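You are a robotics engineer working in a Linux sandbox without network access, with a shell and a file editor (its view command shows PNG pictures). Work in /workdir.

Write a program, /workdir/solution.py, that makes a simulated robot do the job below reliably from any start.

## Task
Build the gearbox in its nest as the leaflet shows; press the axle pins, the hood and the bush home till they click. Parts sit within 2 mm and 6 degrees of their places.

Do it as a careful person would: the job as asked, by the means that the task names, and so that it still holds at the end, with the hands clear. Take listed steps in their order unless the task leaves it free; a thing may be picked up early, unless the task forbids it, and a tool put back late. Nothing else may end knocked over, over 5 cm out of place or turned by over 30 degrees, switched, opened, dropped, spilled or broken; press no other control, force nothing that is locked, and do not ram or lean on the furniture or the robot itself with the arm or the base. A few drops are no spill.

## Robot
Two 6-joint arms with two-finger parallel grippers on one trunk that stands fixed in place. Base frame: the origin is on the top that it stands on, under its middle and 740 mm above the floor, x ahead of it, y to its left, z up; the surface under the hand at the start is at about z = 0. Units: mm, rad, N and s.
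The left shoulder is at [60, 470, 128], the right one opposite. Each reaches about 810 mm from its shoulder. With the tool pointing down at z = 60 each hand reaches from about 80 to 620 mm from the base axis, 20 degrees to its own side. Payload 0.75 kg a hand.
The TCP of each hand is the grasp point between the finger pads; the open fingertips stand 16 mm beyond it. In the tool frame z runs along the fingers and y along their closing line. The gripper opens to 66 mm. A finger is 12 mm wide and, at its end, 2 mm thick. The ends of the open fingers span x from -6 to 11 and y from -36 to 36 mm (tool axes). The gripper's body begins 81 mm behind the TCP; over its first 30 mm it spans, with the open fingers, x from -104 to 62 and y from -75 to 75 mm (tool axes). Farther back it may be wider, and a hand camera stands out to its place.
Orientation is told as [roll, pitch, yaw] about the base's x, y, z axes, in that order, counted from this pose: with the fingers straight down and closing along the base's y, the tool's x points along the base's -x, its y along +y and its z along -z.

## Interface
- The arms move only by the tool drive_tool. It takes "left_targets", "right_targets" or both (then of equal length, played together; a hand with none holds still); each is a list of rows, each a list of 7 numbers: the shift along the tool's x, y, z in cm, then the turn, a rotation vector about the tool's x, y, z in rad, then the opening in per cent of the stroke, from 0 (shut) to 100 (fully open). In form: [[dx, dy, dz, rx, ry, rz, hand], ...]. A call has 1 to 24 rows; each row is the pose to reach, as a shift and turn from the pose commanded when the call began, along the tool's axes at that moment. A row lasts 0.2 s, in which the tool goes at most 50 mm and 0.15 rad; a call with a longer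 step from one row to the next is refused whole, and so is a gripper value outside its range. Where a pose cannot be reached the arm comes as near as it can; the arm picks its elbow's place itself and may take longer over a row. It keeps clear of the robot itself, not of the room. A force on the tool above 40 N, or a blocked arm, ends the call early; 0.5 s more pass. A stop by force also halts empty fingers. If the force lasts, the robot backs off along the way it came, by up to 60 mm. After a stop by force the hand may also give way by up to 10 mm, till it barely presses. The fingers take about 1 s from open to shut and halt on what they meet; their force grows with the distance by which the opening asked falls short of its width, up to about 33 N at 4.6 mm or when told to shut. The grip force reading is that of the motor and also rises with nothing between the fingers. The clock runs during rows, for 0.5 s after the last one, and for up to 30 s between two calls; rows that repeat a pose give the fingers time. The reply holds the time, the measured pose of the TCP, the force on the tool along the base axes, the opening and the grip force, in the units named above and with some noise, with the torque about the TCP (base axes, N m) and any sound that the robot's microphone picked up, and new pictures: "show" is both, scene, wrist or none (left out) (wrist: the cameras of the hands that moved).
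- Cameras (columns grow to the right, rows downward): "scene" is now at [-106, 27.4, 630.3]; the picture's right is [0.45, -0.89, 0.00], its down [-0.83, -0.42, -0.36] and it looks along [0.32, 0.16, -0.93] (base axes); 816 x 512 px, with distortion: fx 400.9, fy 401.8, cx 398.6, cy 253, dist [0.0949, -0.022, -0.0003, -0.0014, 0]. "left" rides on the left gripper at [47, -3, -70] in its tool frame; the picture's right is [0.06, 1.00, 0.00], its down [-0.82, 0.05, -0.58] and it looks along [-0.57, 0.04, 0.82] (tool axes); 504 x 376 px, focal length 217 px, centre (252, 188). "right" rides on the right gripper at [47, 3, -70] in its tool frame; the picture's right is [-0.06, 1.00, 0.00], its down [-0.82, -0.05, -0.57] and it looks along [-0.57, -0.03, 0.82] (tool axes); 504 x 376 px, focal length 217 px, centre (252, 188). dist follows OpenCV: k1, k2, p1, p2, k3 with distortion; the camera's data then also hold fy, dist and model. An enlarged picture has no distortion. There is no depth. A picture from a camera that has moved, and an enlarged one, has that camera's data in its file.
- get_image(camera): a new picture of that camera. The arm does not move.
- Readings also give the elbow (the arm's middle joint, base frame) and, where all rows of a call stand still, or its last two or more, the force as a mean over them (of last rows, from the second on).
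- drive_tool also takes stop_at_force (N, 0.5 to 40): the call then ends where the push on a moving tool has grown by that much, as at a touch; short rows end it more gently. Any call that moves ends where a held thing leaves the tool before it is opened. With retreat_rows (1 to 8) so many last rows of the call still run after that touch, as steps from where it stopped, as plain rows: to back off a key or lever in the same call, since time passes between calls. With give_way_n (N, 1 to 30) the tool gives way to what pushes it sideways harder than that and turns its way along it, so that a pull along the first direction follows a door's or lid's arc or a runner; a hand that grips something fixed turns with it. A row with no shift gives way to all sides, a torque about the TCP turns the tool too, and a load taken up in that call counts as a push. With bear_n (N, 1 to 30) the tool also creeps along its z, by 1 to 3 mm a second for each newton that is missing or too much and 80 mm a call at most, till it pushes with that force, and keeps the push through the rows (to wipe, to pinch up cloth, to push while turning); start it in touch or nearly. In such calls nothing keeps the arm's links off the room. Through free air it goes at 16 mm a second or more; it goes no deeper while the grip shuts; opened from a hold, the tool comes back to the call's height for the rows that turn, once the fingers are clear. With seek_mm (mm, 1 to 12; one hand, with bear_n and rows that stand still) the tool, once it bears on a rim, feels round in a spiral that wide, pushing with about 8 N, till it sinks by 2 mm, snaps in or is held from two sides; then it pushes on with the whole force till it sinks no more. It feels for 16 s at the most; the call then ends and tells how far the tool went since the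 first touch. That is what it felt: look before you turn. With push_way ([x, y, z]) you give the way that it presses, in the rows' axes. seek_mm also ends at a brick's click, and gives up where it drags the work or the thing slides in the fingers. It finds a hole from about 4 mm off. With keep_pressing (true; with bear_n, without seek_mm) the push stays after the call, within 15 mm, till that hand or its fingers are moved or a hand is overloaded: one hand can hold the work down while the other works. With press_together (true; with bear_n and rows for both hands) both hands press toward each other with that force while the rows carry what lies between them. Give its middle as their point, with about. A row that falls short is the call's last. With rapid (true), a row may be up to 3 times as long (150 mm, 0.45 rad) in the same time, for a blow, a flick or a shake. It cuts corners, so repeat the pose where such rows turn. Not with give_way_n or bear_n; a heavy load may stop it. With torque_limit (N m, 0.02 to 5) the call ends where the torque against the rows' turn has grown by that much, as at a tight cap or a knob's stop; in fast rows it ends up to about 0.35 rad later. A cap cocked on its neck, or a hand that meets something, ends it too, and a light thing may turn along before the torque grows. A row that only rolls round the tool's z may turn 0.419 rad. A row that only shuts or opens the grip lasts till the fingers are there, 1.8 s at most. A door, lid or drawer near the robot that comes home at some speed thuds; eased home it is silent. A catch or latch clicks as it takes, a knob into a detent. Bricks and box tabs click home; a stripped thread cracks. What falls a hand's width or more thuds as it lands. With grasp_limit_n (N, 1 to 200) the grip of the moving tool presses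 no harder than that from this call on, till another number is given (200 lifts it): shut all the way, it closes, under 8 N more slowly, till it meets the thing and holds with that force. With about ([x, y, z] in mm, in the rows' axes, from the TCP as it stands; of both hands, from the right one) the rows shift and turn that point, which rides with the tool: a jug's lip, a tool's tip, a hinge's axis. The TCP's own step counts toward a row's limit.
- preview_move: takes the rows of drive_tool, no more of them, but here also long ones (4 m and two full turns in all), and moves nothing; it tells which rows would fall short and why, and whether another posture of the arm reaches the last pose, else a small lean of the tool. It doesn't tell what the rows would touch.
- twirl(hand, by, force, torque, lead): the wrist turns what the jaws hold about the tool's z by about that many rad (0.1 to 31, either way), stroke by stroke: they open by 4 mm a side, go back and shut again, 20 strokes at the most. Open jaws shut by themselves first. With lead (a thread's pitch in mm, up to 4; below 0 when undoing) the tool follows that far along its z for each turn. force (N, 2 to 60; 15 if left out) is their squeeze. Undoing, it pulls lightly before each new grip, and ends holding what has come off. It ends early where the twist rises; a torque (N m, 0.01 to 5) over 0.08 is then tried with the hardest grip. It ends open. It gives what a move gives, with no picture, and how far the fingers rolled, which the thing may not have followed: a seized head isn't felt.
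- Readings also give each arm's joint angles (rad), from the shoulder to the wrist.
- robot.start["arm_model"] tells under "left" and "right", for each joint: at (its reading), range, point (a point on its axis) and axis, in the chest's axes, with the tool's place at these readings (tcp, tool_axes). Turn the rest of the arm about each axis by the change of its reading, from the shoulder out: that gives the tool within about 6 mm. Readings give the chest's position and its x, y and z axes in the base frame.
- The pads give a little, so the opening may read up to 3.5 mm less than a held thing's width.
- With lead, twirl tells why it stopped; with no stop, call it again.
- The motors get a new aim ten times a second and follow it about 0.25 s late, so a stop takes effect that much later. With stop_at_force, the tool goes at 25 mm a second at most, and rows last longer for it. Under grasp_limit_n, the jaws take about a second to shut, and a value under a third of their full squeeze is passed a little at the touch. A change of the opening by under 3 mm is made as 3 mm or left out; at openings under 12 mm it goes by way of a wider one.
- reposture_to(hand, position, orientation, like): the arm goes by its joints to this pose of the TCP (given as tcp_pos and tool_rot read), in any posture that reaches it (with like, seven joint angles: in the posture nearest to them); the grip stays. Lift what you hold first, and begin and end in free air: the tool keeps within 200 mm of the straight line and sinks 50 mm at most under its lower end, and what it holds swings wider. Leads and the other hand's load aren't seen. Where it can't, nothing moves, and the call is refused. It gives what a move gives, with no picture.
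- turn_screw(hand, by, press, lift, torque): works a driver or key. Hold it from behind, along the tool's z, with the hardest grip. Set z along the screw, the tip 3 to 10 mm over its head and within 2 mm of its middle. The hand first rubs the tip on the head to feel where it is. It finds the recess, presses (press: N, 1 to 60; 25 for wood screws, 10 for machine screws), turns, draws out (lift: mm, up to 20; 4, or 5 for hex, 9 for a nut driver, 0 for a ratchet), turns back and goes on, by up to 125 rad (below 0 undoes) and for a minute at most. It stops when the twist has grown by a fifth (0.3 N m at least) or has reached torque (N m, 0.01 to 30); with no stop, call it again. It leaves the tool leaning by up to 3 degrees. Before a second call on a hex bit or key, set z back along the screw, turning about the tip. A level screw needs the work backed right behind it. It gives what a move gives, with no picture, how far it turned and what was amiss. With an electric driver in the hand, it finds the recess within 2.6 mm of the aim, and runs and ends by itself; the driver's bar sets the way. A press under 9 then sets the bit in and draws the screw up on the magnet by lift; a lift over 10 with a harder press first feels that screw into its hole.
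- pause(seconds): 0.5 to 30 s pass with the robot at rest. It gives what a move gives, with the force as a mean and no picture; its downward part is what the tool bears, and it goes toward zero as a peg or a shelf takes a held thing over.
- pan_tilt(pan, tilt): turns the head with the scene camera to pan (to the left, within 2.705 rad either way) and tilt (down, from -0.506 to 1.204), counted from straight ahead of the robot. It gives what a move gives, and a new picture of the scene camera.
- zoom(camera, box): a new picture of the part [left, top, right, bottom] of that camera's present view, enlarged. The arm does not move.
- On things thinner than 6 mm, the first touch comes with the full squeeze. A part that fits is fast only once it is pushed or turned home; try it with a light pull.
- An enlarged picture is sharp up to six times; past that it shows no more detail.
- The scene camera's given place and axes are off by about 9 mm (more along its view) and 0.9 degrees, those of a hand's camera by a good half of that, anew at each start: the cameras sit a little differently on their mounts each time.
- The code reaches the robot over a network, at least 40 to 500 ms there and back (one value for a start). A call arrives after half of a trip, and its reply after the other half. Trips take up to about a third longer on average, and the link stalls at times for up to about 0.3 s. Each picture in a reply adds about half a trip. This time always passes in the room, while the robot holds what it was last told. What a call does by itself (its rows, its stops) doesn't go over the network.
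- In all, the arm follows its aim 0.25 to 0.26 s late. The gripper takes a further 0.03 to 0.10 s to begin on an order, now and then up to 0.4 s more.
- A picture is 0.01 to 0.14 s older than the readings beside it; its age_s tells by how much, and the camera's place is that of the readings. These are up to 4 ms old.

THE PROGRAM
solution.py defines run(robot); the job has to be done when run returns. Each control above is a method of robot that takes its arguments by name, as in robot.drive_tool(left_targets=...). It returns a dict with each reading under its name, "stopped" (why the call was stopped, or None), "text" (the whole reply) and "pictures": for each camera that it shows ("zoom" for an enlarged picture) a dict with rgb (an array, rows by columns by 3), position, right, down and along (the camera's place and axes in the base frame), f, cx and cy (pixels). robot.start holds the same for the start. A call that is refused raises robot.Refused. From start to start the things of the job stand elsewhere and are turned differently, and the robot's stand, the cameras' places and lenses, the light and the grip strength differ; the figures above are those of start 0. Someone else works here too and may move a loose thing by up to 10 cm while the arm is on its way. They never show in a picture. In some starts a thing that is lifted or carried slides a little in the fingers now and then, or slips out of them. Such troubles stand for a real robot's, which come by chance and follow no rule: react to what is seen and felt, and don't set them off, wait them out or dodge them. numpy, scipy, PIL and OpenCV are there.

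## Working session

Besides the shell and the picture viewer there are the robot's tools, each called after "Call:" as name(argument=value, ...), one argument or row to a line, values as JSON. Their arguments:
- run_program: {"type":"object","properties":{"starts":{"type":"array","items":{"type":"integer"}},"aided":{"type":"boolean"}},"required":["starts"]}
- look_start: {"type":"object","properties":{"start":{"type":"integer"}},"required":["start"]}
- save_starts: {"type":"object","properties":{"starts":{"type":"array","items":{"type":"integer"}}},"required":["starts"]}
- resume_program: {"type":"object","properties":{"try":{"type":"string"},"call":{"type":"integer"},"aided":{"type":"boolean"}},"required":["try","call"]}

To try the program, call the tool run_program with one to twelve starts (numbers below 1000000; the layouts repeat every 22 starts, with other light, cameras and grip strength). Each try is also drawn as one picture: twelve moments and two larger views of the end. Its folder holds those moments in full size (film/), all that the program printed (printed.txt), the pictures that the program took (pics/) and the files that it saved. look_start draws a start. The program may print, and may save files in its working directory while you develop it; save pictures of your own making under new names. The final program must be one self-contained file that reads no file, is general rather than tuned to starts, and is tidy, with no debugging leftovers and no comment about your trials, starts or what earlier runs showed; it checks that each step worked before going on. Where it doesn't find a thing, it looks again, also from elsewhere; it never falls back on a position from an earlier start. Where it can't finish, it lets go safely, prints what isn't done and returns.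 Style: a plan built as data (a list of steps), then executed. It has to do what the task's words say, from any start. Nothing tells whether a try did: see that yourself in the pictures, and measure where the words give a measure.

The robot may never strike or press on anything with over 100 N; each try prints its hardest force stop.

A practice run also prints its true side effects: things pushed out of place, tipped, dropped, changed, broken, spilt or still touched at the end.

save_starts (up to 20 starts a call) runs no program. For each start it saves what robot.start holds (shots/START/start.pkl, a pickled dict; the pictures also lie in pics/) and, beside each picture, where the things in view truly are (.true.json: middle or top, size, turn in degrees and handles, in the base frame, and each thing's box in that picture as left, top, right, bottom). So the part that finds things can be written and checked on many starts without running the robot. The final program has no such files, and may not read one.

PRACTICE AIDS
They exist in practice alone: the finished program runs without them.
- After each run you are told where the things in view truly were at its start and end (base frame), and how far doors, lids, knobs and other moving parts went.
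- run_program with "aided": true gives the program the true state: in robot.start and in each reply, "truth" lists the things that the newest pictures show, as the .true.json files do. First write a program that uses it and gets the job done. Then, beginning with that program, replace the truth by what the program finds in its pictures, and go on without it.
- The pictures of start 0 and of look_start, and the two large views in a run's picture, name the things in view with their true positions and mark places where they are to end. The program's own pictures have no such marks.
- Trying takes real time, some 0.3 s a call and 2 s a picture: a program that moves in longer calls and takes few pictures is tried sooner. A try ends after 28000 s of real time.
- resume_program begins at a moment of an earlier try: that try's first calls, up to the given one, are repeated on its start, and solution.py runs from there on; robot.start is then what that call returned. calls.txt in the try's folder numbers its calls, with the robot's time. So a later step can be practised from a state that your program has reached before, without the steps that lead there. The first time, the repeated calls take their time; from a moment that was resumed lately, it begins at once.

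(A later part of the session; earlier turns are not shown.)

```bash
cd /workdir; ls -R runs/004_start3; head -c 1500 runs/004_start3/printed.txt; cat runs/004_start3/calls.txt
```

```text
runs/004_start3:
calls.txt
film
film.png
pics
printed.txt
solution.py

runs/004_start3/film:
00_0s.png
01_0s.png
02_3s.png
03_3s.png
04_3s.png
05_8s.png
06_8s.png
07_11s.png
08_11s.png
09_11s.png
10_12s.png
11_12s.png

runs/004_start3/pics:
000_left.json
000_left.png
000_right.json
000_right.png
000_scene.json
000_scene.png
001_scene.json
001_scene.png
002_scene.json
002_scene.png
003_scene.json
003_scene.png
004_zoom.json
004_zoom.png
005_zoom.json
005_zoom.png
006_zoom.json
006_zoom.png
['Refused', 'start']
[{"name": "gear housing", "centre": [64.0, -153.0, 20.0], "size": [132.0, 58.0, 29.0], "yaw": -16.0, "tilt": 0, "foot_top_z": [5.0, 34.0]}, {"name": "white gear", "centre": [179.0, 237.0, 18.0], "size": [26.0, 26.0, 10.0], "yaw": 89.0, "tilt": 0, "foot_top_z": [13.0, 23.0]}, {"name": "yellow gear", "centre": [180.0, 297.0, 18.0], "size": [28.0, 28.0, 10.0], "yaw": 89.0, "tilt": 0, "foot_top_z": [13.0, 23.0]}, {"name": "red gear", "centre": [179.0, 177.0, 18.0], "size": [30.0, 30.0, 10.0], "yaw": 89.0, "tilt": 0, "foot_top_z": [13.0, 23.0]}, {"name": "output gear", "centre": [235.0, 41.0, 10.0], "size": [36.0, 36.0, 20.0], "yaw": -130.0, "tilt": 0, "foot_top_z": [0.0, 20.0]}, {"name": "worm motor", "centre": [265.0, -186.0, 8.0], "size": [44.0, 20.0, 15.0], "yaw": -15.0, "tilt": 0, "foot_top_z": [0.0, 15.0]}, {"name": "motor driver board", "centre": [179.0, -360.0, 7.0], "size": [30.0, 16.0, 13.0], "yaw": 15.0, "tilt": 0, "foot_top_z": [0.0, 13.0]}, {"name": "gearbox hood", "centre": [-48.0, 186.0, 10.0], "size": [132.0, 58.0, 20.0], "yaw": 37.0, "tilt": 0, "foot_top_z": [0.0, 21.0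]}, {"name": "output bush", "centre": [306.0, -284.0, 6.0], "size": [25.0, 25.0, 11.0], "yaw": -47.0, "tilt": 0, "foot_top_z": [0.0, 11.0]}, {"name": "gear parts board", "centre": [134.0, 237.0, 9.0], "size": [180.0, 150.0, 17.0], "yaw": 89.0, "tilt": 0, "foot_top_z": [0.0, 17.0]}, {"name": "housing parts board", "centre": [100.0, -220.0, 6.0], "size": [190.0, 190.0, 12.0], "yaw"1 2.9 s pan_tilt
2 7.7 s pan_tilt
3 10.8 s pan_tilt
4 11.0 s zoom
5 11.3 s zoom
6 11.5 s zoom
```

View /workdir/runs/004_start3/film.png

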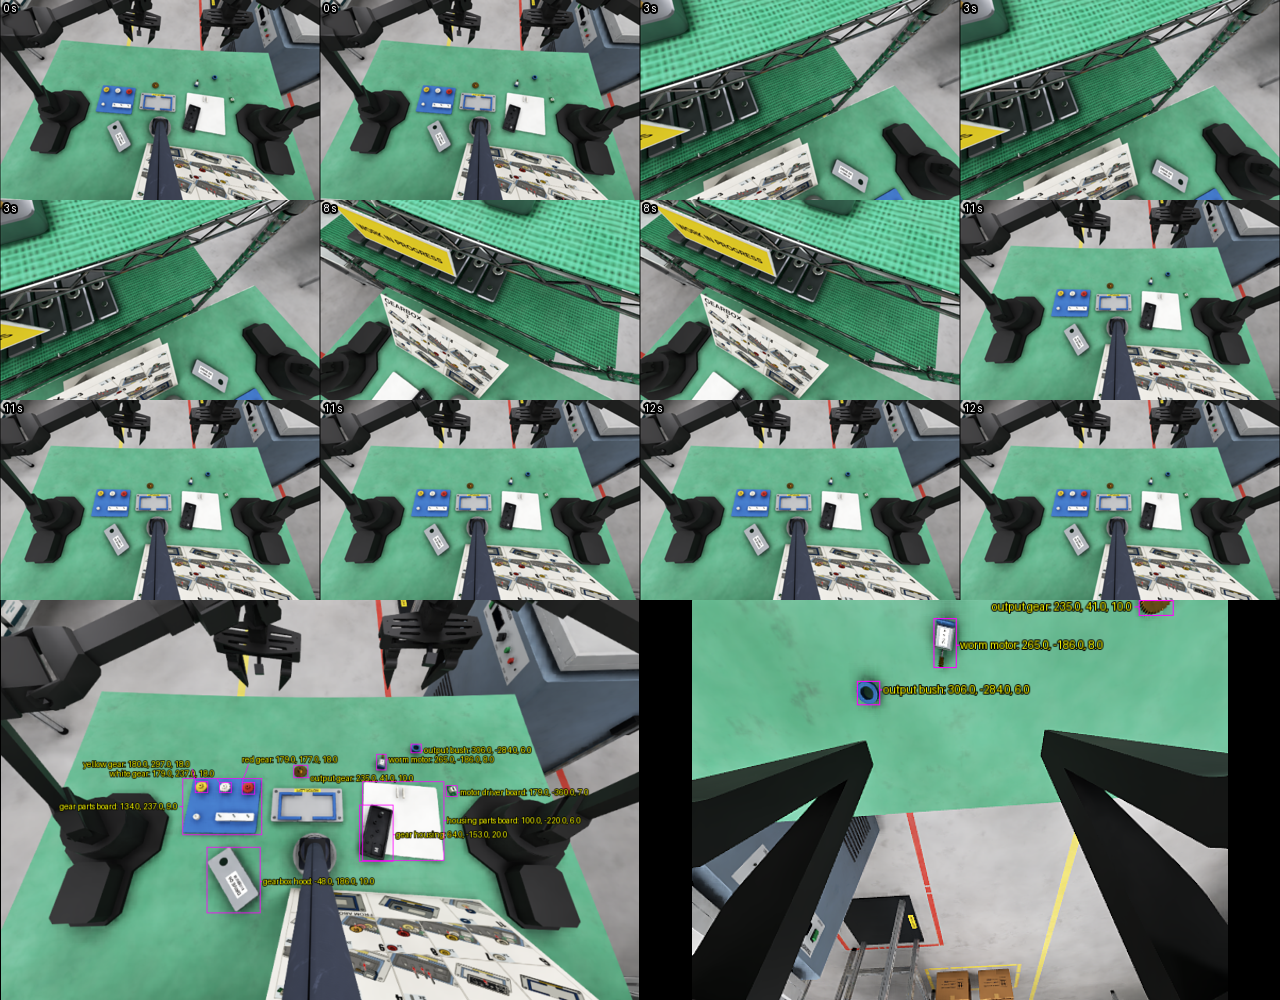

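View /workdir/runs/004_start3/pics/004_zoom.png

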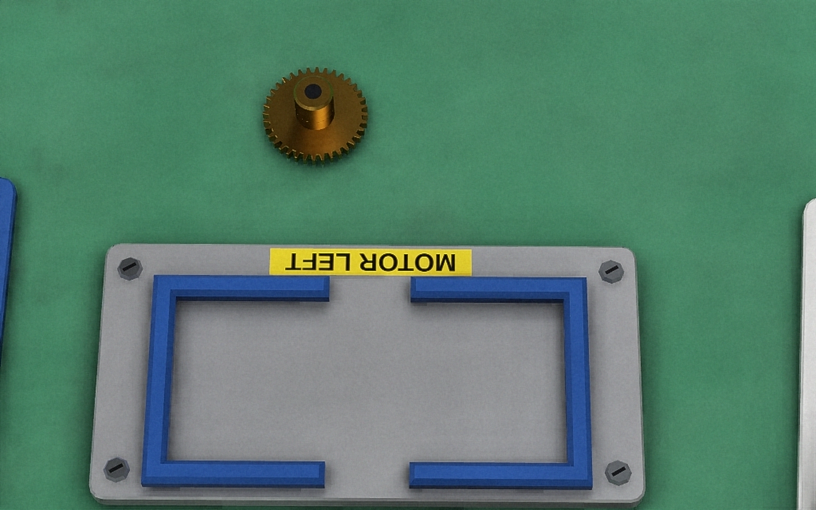

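View /workdir/runs/004_start3/pics/005_zoom.png

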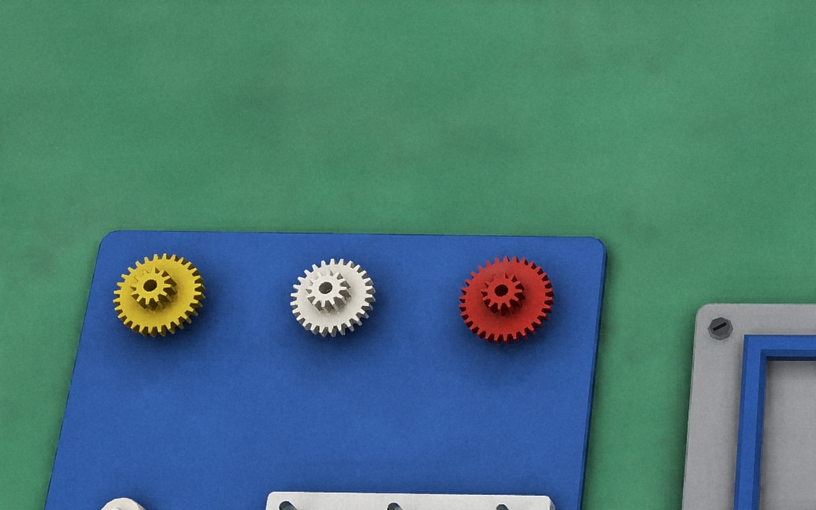

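View /workdir/runs/004_start3/pics/006_zoom.png

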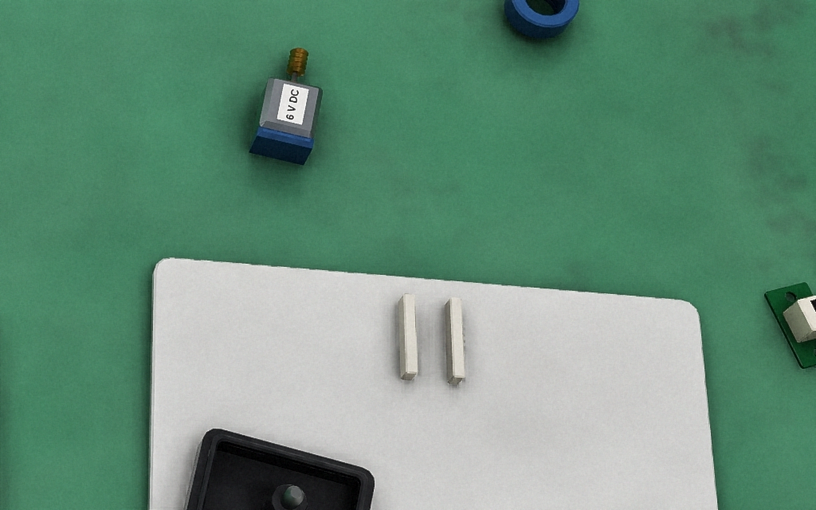

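View /workdir/runs/004_start3/pics/002_scene.png

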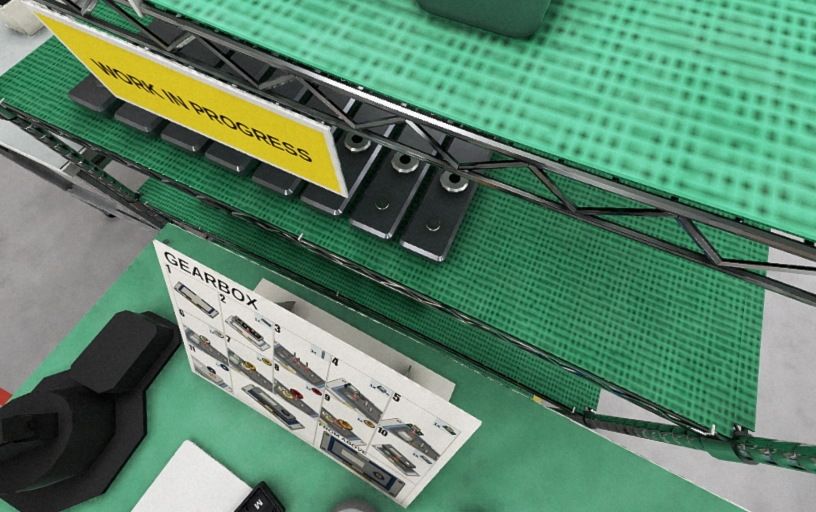

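```bash
cd /workdir; cat > solution.py <<'EOF'
import numpy as np, pickle, json
def run(robot):
    r = robot.pan_tilt(pan=0.0, tilt=1.204)
    for box in ([230,260,366,345],[440,260,576,345],[270,300,406,385],[520,170,656,255]):
        r = robot.zoom(camera='scene', box=box)
    r = robot.pan_tilt(pan=-2.7, tilt=1.204)
    for box in ([150,240,286,325],[170,290,306,375],[170,340,306,425],[260,310,396,395],[260,360,396,445],[230,390,366,475],[340,370,476,455],[310,425,446,510]):
        r = robot.zoom(camera='scene', box=box)
EOF
```

```text
(no output)
```

Call:
run_program(
  starts=[3],
)

```text
start 3: the program ran to its end; ended at 7 s after 14 calls; force stops 0; side effects: none; picture: runs/005_start3/film.png
truly, at the start (base frame, mm): gear housing middle [64.0, -153.0, 20.0], turned -16.0 degrees; white gear middle [179.0, 237.0, 18.0], turned 89.0 degrees; yellow gear middle [180.0, 297.0, 18.0], turned 89.0 degrees; red gear middle [179.0, 177.0, 18.0], turned 89.0 degrees; output gear middle [235.0, 41.0, 10.0], turned -130.0 degrees; worm motor middle [265.0, -186.0, 8.0], turned -15.0 degrees; motor driver board middle [179.0, -360.0, 7.0], turned 15.0 degrees; gearbox hood middle [-48.0, 186.0, 10.0], turned 37.0 degrees; output bush middle [306.0, -284.0, 6.0], turned -47.0 degrees; gear parts board middle [134.0, 237.0, 9.0], turned 89.0 degrees; housing parts board middle [100.0, -220.0, 6.0], turned 85.0 degrees
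truly, at the end (base frame, mm): gear housing middle [64.0, -153.0, 20.0], turned -16.0 degrees; output gear middle [235.0, 41.0, 10.0], turned -130.0 degrees; worm motor middle [265.0, -186.0, 8.0], turned -15.0 degrees; output bush middle [306.0, -284.0, 6.0], turned -47.0 degrees; housing parts board middle [100.0, -220.0, 6.0], turned 85.0 degrees
```

```bash
cd /workdir; cat > mont.py <<'EOF'
import sys, cv2, numpy as np
def mont(files, out, cols=2, scale=1.0, rot=False):
    ims=[cv2.imread(f) if isinstance(f,str) else f for f in files]
    if rot: ims=[im[::-1,::-1] for im in ims]
    h=max(i.shape[0] for i in ims); w=max(i.shape[1] for i in ims)
    rows=(len(ims)+cols-1)//cols
    M=np.zeros((rows*h,cols*w,3),np.uint8)
    for k,im in enumerate(ims):
        im=im.copy()
        if isinstance(files[k],str): cv2.putText(im,files[k].split('/')[-1][:-4],(4,16),0,0.55,(255,0,255),2)
        M[(k//cols)*h:(k//cols)*h+im.shape[0],(k%cols)*w:(k%cols)*w+im.shape[1]]=im
    if scale!=1: M=cv2.resize(M,None,fx=scale,fy=scale,interpolation=cv2.INTER_AREA)
    cv2.imwrite(out,M)
if __name__=='__main__':
    mont(sys.argv[4:],sys.argv[1],int(sys.argv[2]),float(sys.argv[3]))
EOF
python3 mont.py v/a.png 2 1 runs/005_start3/pics/00[2-5]_zoom.png; python3 mont.py v/b.png 2 1 runs/005_start3/pics/00[7-9]_zoom.png runs/005_start3/pics/010_zoom.png;  python3 mont.py v/c.png 2 1 runs/005_start3/pics/01[1-4]_zoom.png
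```

```text
(no output)
```

View /workdir/v/a.png

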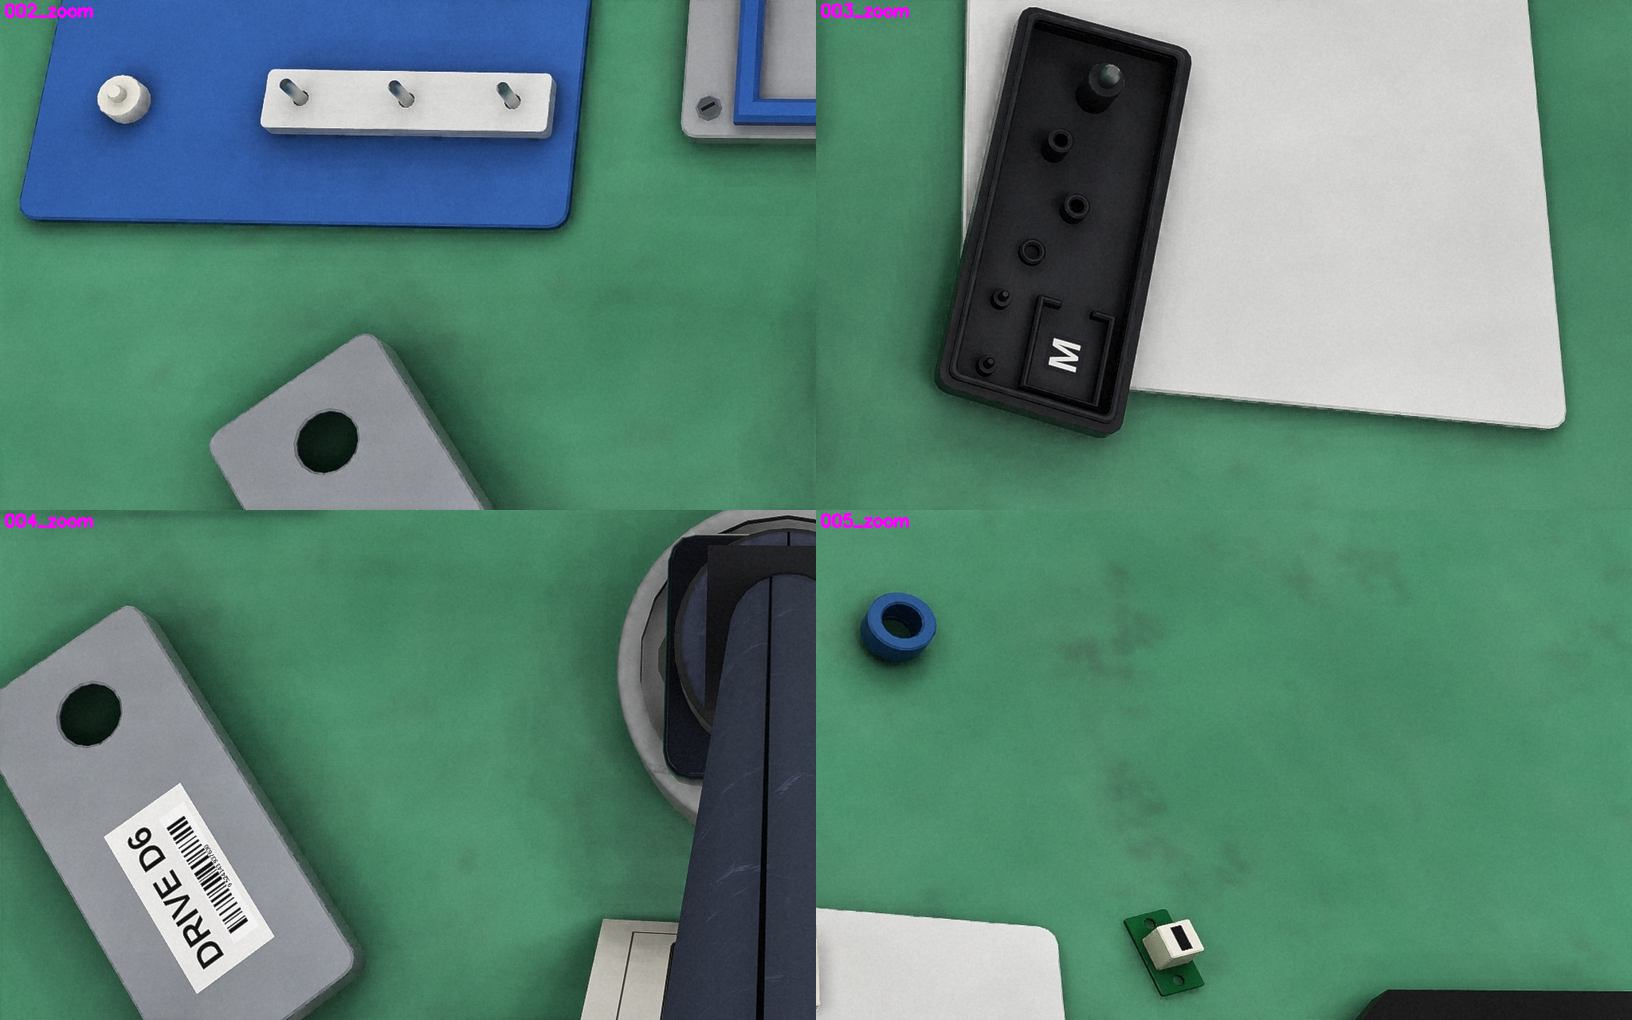

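View /workdir/v/b.png

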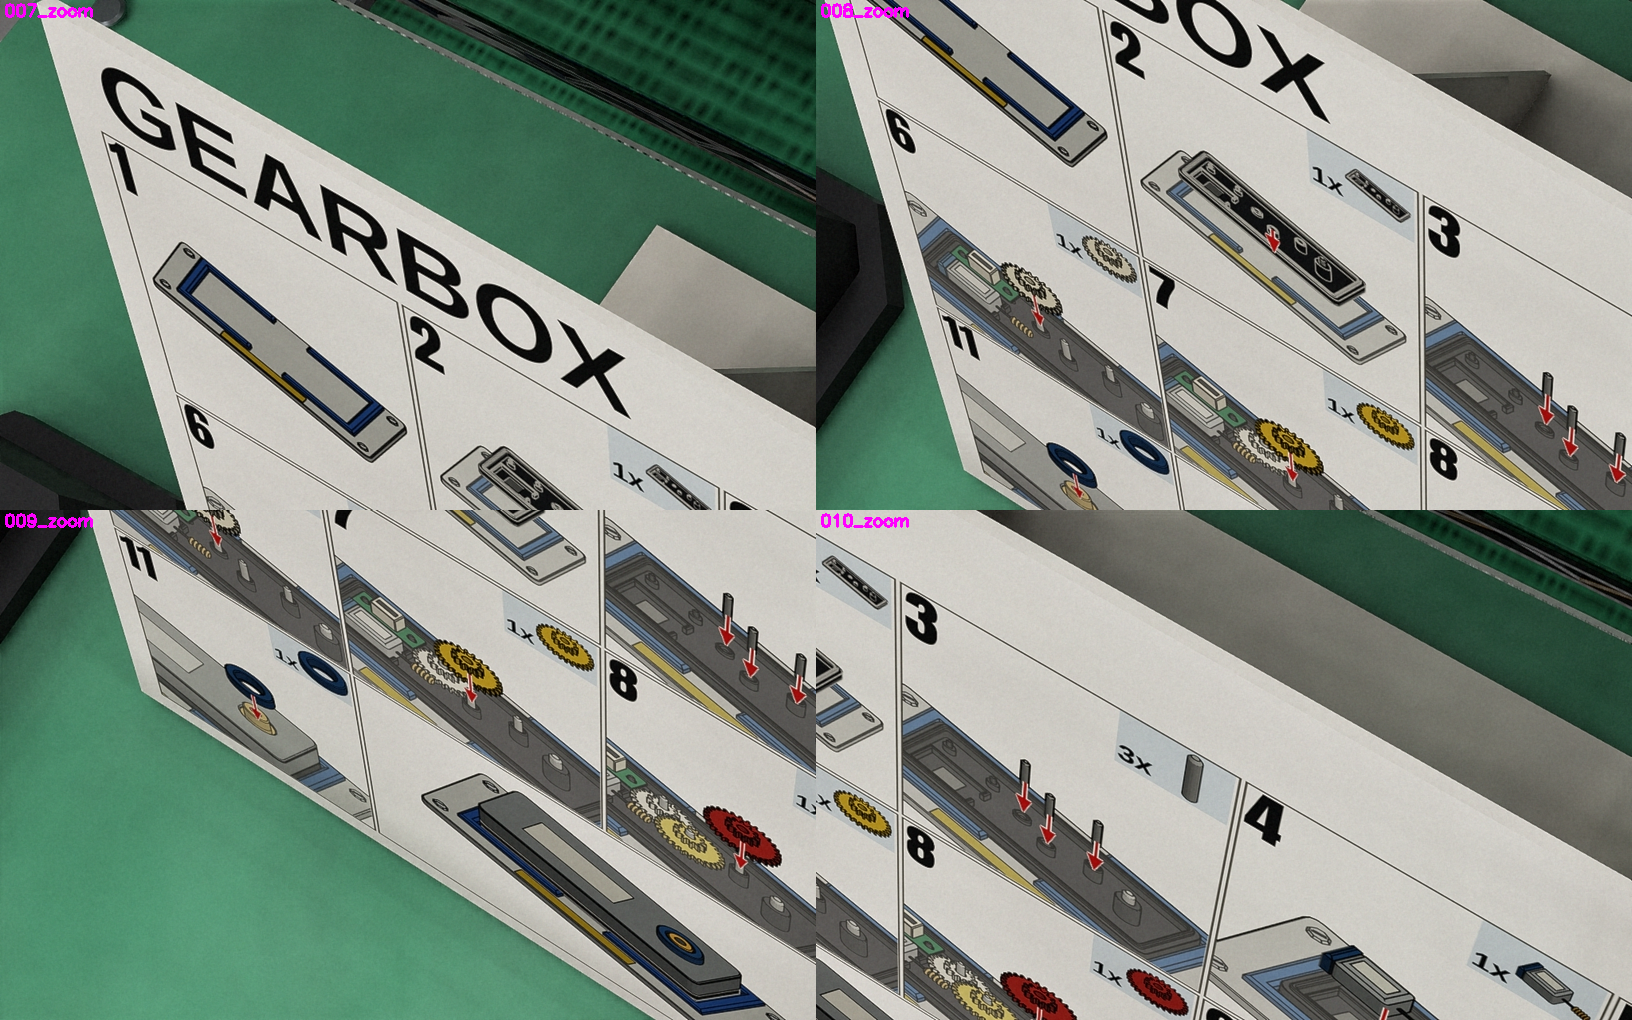

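View /workdir/v/c.png

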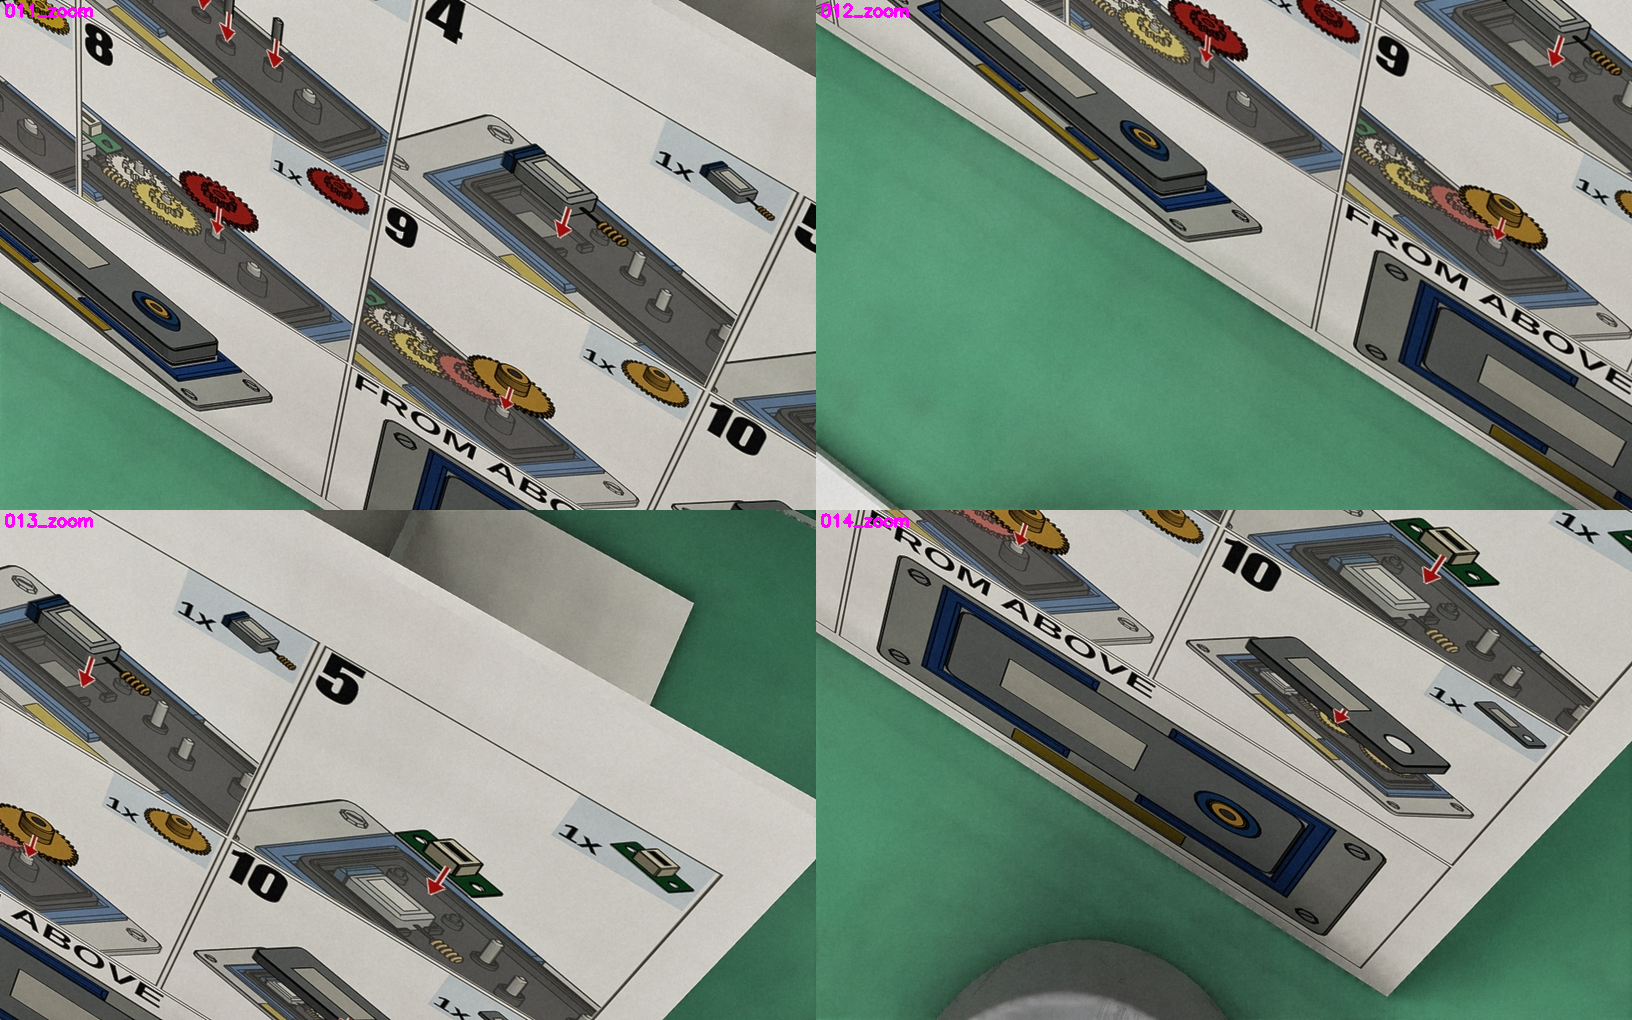

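```bash
cd /workdir; mkdir -p exp; cat > exp/base.py <<'EOF'
import numpy as np, pickle, json, time
from scipy.spatial.transform import Rotation as Rot
R0=np.diag([-1.,1,-1])
def rpy(r): return Rot.from_euler('xyz',r).as_matrix()@R0
LOG=[]
def strip(r):
    o={k:v for k,v in r.items() if k!='pictures'}
    o['pictures']={c:{a:b for a,b in p.items() if a!='rgb'} for c,p in (r.get('pictures') or {}).items()}
    return o
class Arm:
    def __init__(s,robot,side):
        s.robot=robot; s.side=side; s.r=robot.start
        s.p=s.pos().copy(); s.R=s.rot().copy(); s.grip=100
    def pos(s): return np.array(s.r[s.side+'_tcp_pos'],float)
    def rot(s): return rpy(s.r[s.side+'_tool_rot'])
    def rows(s,poses,tag='',**kw):
        rows=[list(s.R.T@(p-s.p)/10)+list(Rot.from_matrix(s.R.T@R).as_rotvec())+[g] for p,R,g in poses]
        s.r=s.robot.drive_tool(**{s.side+'_targets':[[float(x) for x in r] for r in rows]},**kw)
        s.p,s.R,s.grip=poses[-1]
        LOG.append(dict(side=s.side,tag=tag,p=s.p.copy(),R=s.R.copy(),r=strip(s.r)))
        return s.r
    def go(s,p,R=None,g=None,step=30,hold=0,tag='',**kw):
        p=np.array(p,float); R=s.R if R is None else R; g=s.grip if g is None else g
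        p0,Ra=s.p.copy(),s.R.copy()
        rv=Rot.from_matrix(Ra.T@R).as_rotvec()
        n=int(max(1,np.ceil(np.linalg.norm(p-p0)/step),np.ceil(np.linalg.norm(rv)/0.13)))
        poses=[(p0+(p-p0)*k/n,Ra@Rot.from_rotvec(rv*k/n).as_matrix(),g) for k in range(1,n+1)]
        poses+= [poses[-1]]*hold
        while len(poses)>24:
            s.rows(poses[:24],tag+'_part'); poses=poses[24:]
        return s.rows(poses,tag,**kw)
    def pr(s,tag=''):
        e=Rot.from_matrix(s.rot()@s.R.T).as_rotvec()
        print(tag,s.side,'cmd',np.round(s.p,1),'err',np.round(s.pos()-s.p,1),np.round(np.degrees(e),2),'F',s.r[s.side+'_wrist_force'],s.r['stopped'],s.r[s.side+'_opening'])
def save(): pickle.dump(LOG,open('log.pkl','wb'))
EOF
cat > exp/e1.py <<'EOF'
def run(robot):
    t0=time.time()
    a=Arm(robot,'right')
    a.go([200,-100,200],rpy([0,0,np.pi/2]));a.pr()
    a.go([130,-30,120],show='both');a.pr(); print(a.r['text'])
    a.go([130,-30,60],show='wrist');a.pr()
    r=robot.pause(seconds=2); print(r['text'])
    for ax in range(3):
        for d in [1]*8+[-1]*16+[1]*8:
            p=a.p.copy(); p[ax]+=d
            a.go(p,tag=f'ax{ax}'); a.pr(f'ax{ax}')
    print(time.time()-t0)
    r=robot.zoom(camera='right',box=[168,100,336,226]); print(r['text'])
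    r=robot.zoom(camera='right',box=[210,130,294,193]); print(r['text'])
    a.go(a.p,g=0,show='both');a.pr()
    a.go(a.p,g=50,show='both');a.pr()
    print(time.time()-t0)
    save()
EOF
cat exp/base.py exp/e1.py > solution.py
```

```text
(no output)
```

Call:
run_program(
  starts=[3],
  aided=true,
)

```text
start 3: the program ran to its end; ended at 97 s after 104 calls; force stops 0; side effects: none; picture: runs/006_start3/film.png
truly, at the start (base frame, mm): gear housing middle [64.0, -153.0, 20.0], turned -16.0 degrees; white gear middle [179.0, 237.0, 18.0], turned 89.0 degrees; yellow gear middle [180.0, 297.0, 18.0], turned 89.0 degrees; red gear middle [179.0, 177.0, 18.0], turned 89.0 degrees; output gear middle [235.0, 41.0, 10.0], turned -130.0 degrees; worm motor middle [265.0, -186.0, 8.0], turned -15.0 degrees; motor driver board middle [179.0, -360.0, 7.0], turned 15.0 degrees; gearbox hood middle [-48.0, 186.0, 10.0], turned 37.0 degrees; output bush middle [306.0, -284.0, 6.0], turned -47.0 degrees; gear parts board middle [134.0, 237.0, 9.0], turned 89.0 degrees; housing parts board middle [100.0, -220.0, 6.0], turned 85.0 degrees
truly, at the end (base frame, mm): gear housing middle [64.0, -153.0, 20.0], turned -16.0 degrees; white gear middle [179.0, 237.0, 18.0], turned 89.0 degrees; yellow gear middle [180.0, 297.0, 18.0], turned 89.0 degrees; red gear middle [179.0, 177.0, 18.0], turned 89.0 degrees; output gear middle [235.0, 41.0, 10.0], turned -130.0 degrees; motor driver board middle [179.0, -360.0, 7.0], turned 15.0 degrees; axle pin middle [99.0, 167.0, 17.0], turned 89.0 degrees; axle pin middle [99.0, 202.0, 17.0], turned 89.0 degrees; axle pin middle [99.0, 237.0, 17.0], turned 89.0 degrees; gearbox hood middle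 [-48.0, 186.0, 10.0], turned 37.0 degrees; housing parts board middle [100.0, -220.0, 6.0], turned 85.0 degrees; gear parts board middle [134.0, 237.0, 9.0], turned 89.0 degrees; gearbox leaflet middle [-173.0, -152.0, 133.0], turned 88.0 degrees
[130. -30.  65.] err [ 0.6 -2.4 -5.4] [-0.97 -0.4   0.02] F [0.1, 1.6, -0.1] None 66.0
ax2 right cmd [130. -30.  64.] err [ 0.7 -1.5 -4.4] [-0.8  -0.4   0.01] F [-0.1, 1.9, -0.1] None 66.0
ax2 right cmd [130. -30.  63.] err [ 0.7 -1.3 -3.4] [-0.69 -0.52  0.01] F [0.2, -1.7, -0.4] None 66.0
ax2 right cmd [130. -30.  62.] err [ 1.  -0.6 -2.4] [-0.46 -0.52  0.13] F [-0.6, 1.8, 1.2] None 66.0
ax2 right cmd [130. -30.  61.] err [ 1.  -0.3 -1.5] [-0.4  -0.52  0.13] F [0.4, -0.5, 2.2] None 66.0
ax2 right cmd [130. -30.  60.] err [ 0.9  0.  -0.4] [-0.29 -0.52  0.13] F [-0.4, -1.0, 1.8] None 66.0
ax2 right cmd [130. -30.  59.] err [1.2 1.3 0.4] [ 0.12 -0.63  0.13] F [0.5, 3.7, 3.0] None 66.0
ax2 right cmd [130. -30.  58.] err [1.2 1.3 1. ] [ 0.12 -0.63  0.13] F [0.0, 5.6, 3.0] None 66.0
ax2 right cmd [130. -30.  57.] err [1.1 1.3 1.8] [ 0.23 -0.63  0.12] F [-0.1, 5.3, 2.8] None 66.0
ax2 right cmd [130. -30.  56.] err [1.1 1.4 1.9] [ 0.29 -0.57  0.12] F [0.1, 5.4, 3.6] None 66.0
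ax2 right cmd [130. -30.  55.] err [1.2 1.4 2.7] [ 0.29 -0.57  0.12] F [0.6, 4.6, 2.9] None 66.0
ax2 right cmd [130. -30.  54.] err [1.3 1.7 3.4] [ 0.4  -0.63  0.07] F [0.1, 4.4, 2.9] None 66.0
ax2 right cmd [130. -30.  53.] err [1.4 1.6 4.1] [ 0.4  -0.63  0.07] F [0.3, 1.7, 4.2] None 66.0
ax2 right cmd [130. -30.  52.] err [1.2 2.  4.7] [ 0.52 -0.63  0.07] F [0.0, 2.5, 3.0] None 66.0
ax2 right cmd [130. -30.  53.] err [1.2 1.9 3.4] [ 0.52 -0.63  0.01] F [-0.1, 1.3, 3.0] None 66.0
ax2 right cmd [130. -30.  54.] err [1.2 1.7 2.2] [ 0.4  -0.63  0.07] F [-0.2, 0.4, 2.0] None 66.0
ax2 right cmd [130. -30.  55.] err [1.2 1.4 1.3] [ 0.4  -0.63  0.07] F [-0.2, 0.8, 1.3] None 66.0
ax2 right cmd [130. -30.  56.] err [1.2 1.2 0.1] [ 0.29 -0.57  0.12] F [-0.8, -1.6, 1.6] None 66.0
ax2 right cmd [130. -30.  57.] err [ 1.2  1.2 -0.9] [ 0.17 -0.57  0.01] F [0.7, 0.2, -0.3] None 66.0
ax2 right cmd [130. -30.  58.] err [ 1.2 -0.4 -2.1] [-0.11 -0.63  0.01] F [-1.4, -5.0, -1.4] None 66.0
ax2 right cmd [130. -30.  59.] err [ 1.1 -0.8 -3. ] [-0.23 -0.52  0.01] F [-0.4, -5.4, -2.0] None 66.0
ax2 right cmd [130. -30.  60.] err [ 1.1 -0.7 -3.9] [-0.23 -0.52  0.01] F [-1.1, -2.8, -1.5] None 66.0
72.56219363212585
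2.98 times; it has an f, cx and cy of its own
5.97 times; it has an f, cx and cy of its own
 right cmd [130. -30.  60.] err [ 0.7 -1.4 -3.6] [-0.52 -0.4   0.01] F [0.2, -1.8, -0.3] None 0.0
 right cmd [130. -30.  60.] err [ 0.9 -1.3 -3.5] [-0.4  -0.52  0.13] F [-0.5, -0.1, 0.4] None 33.0
79.20691514015198
```

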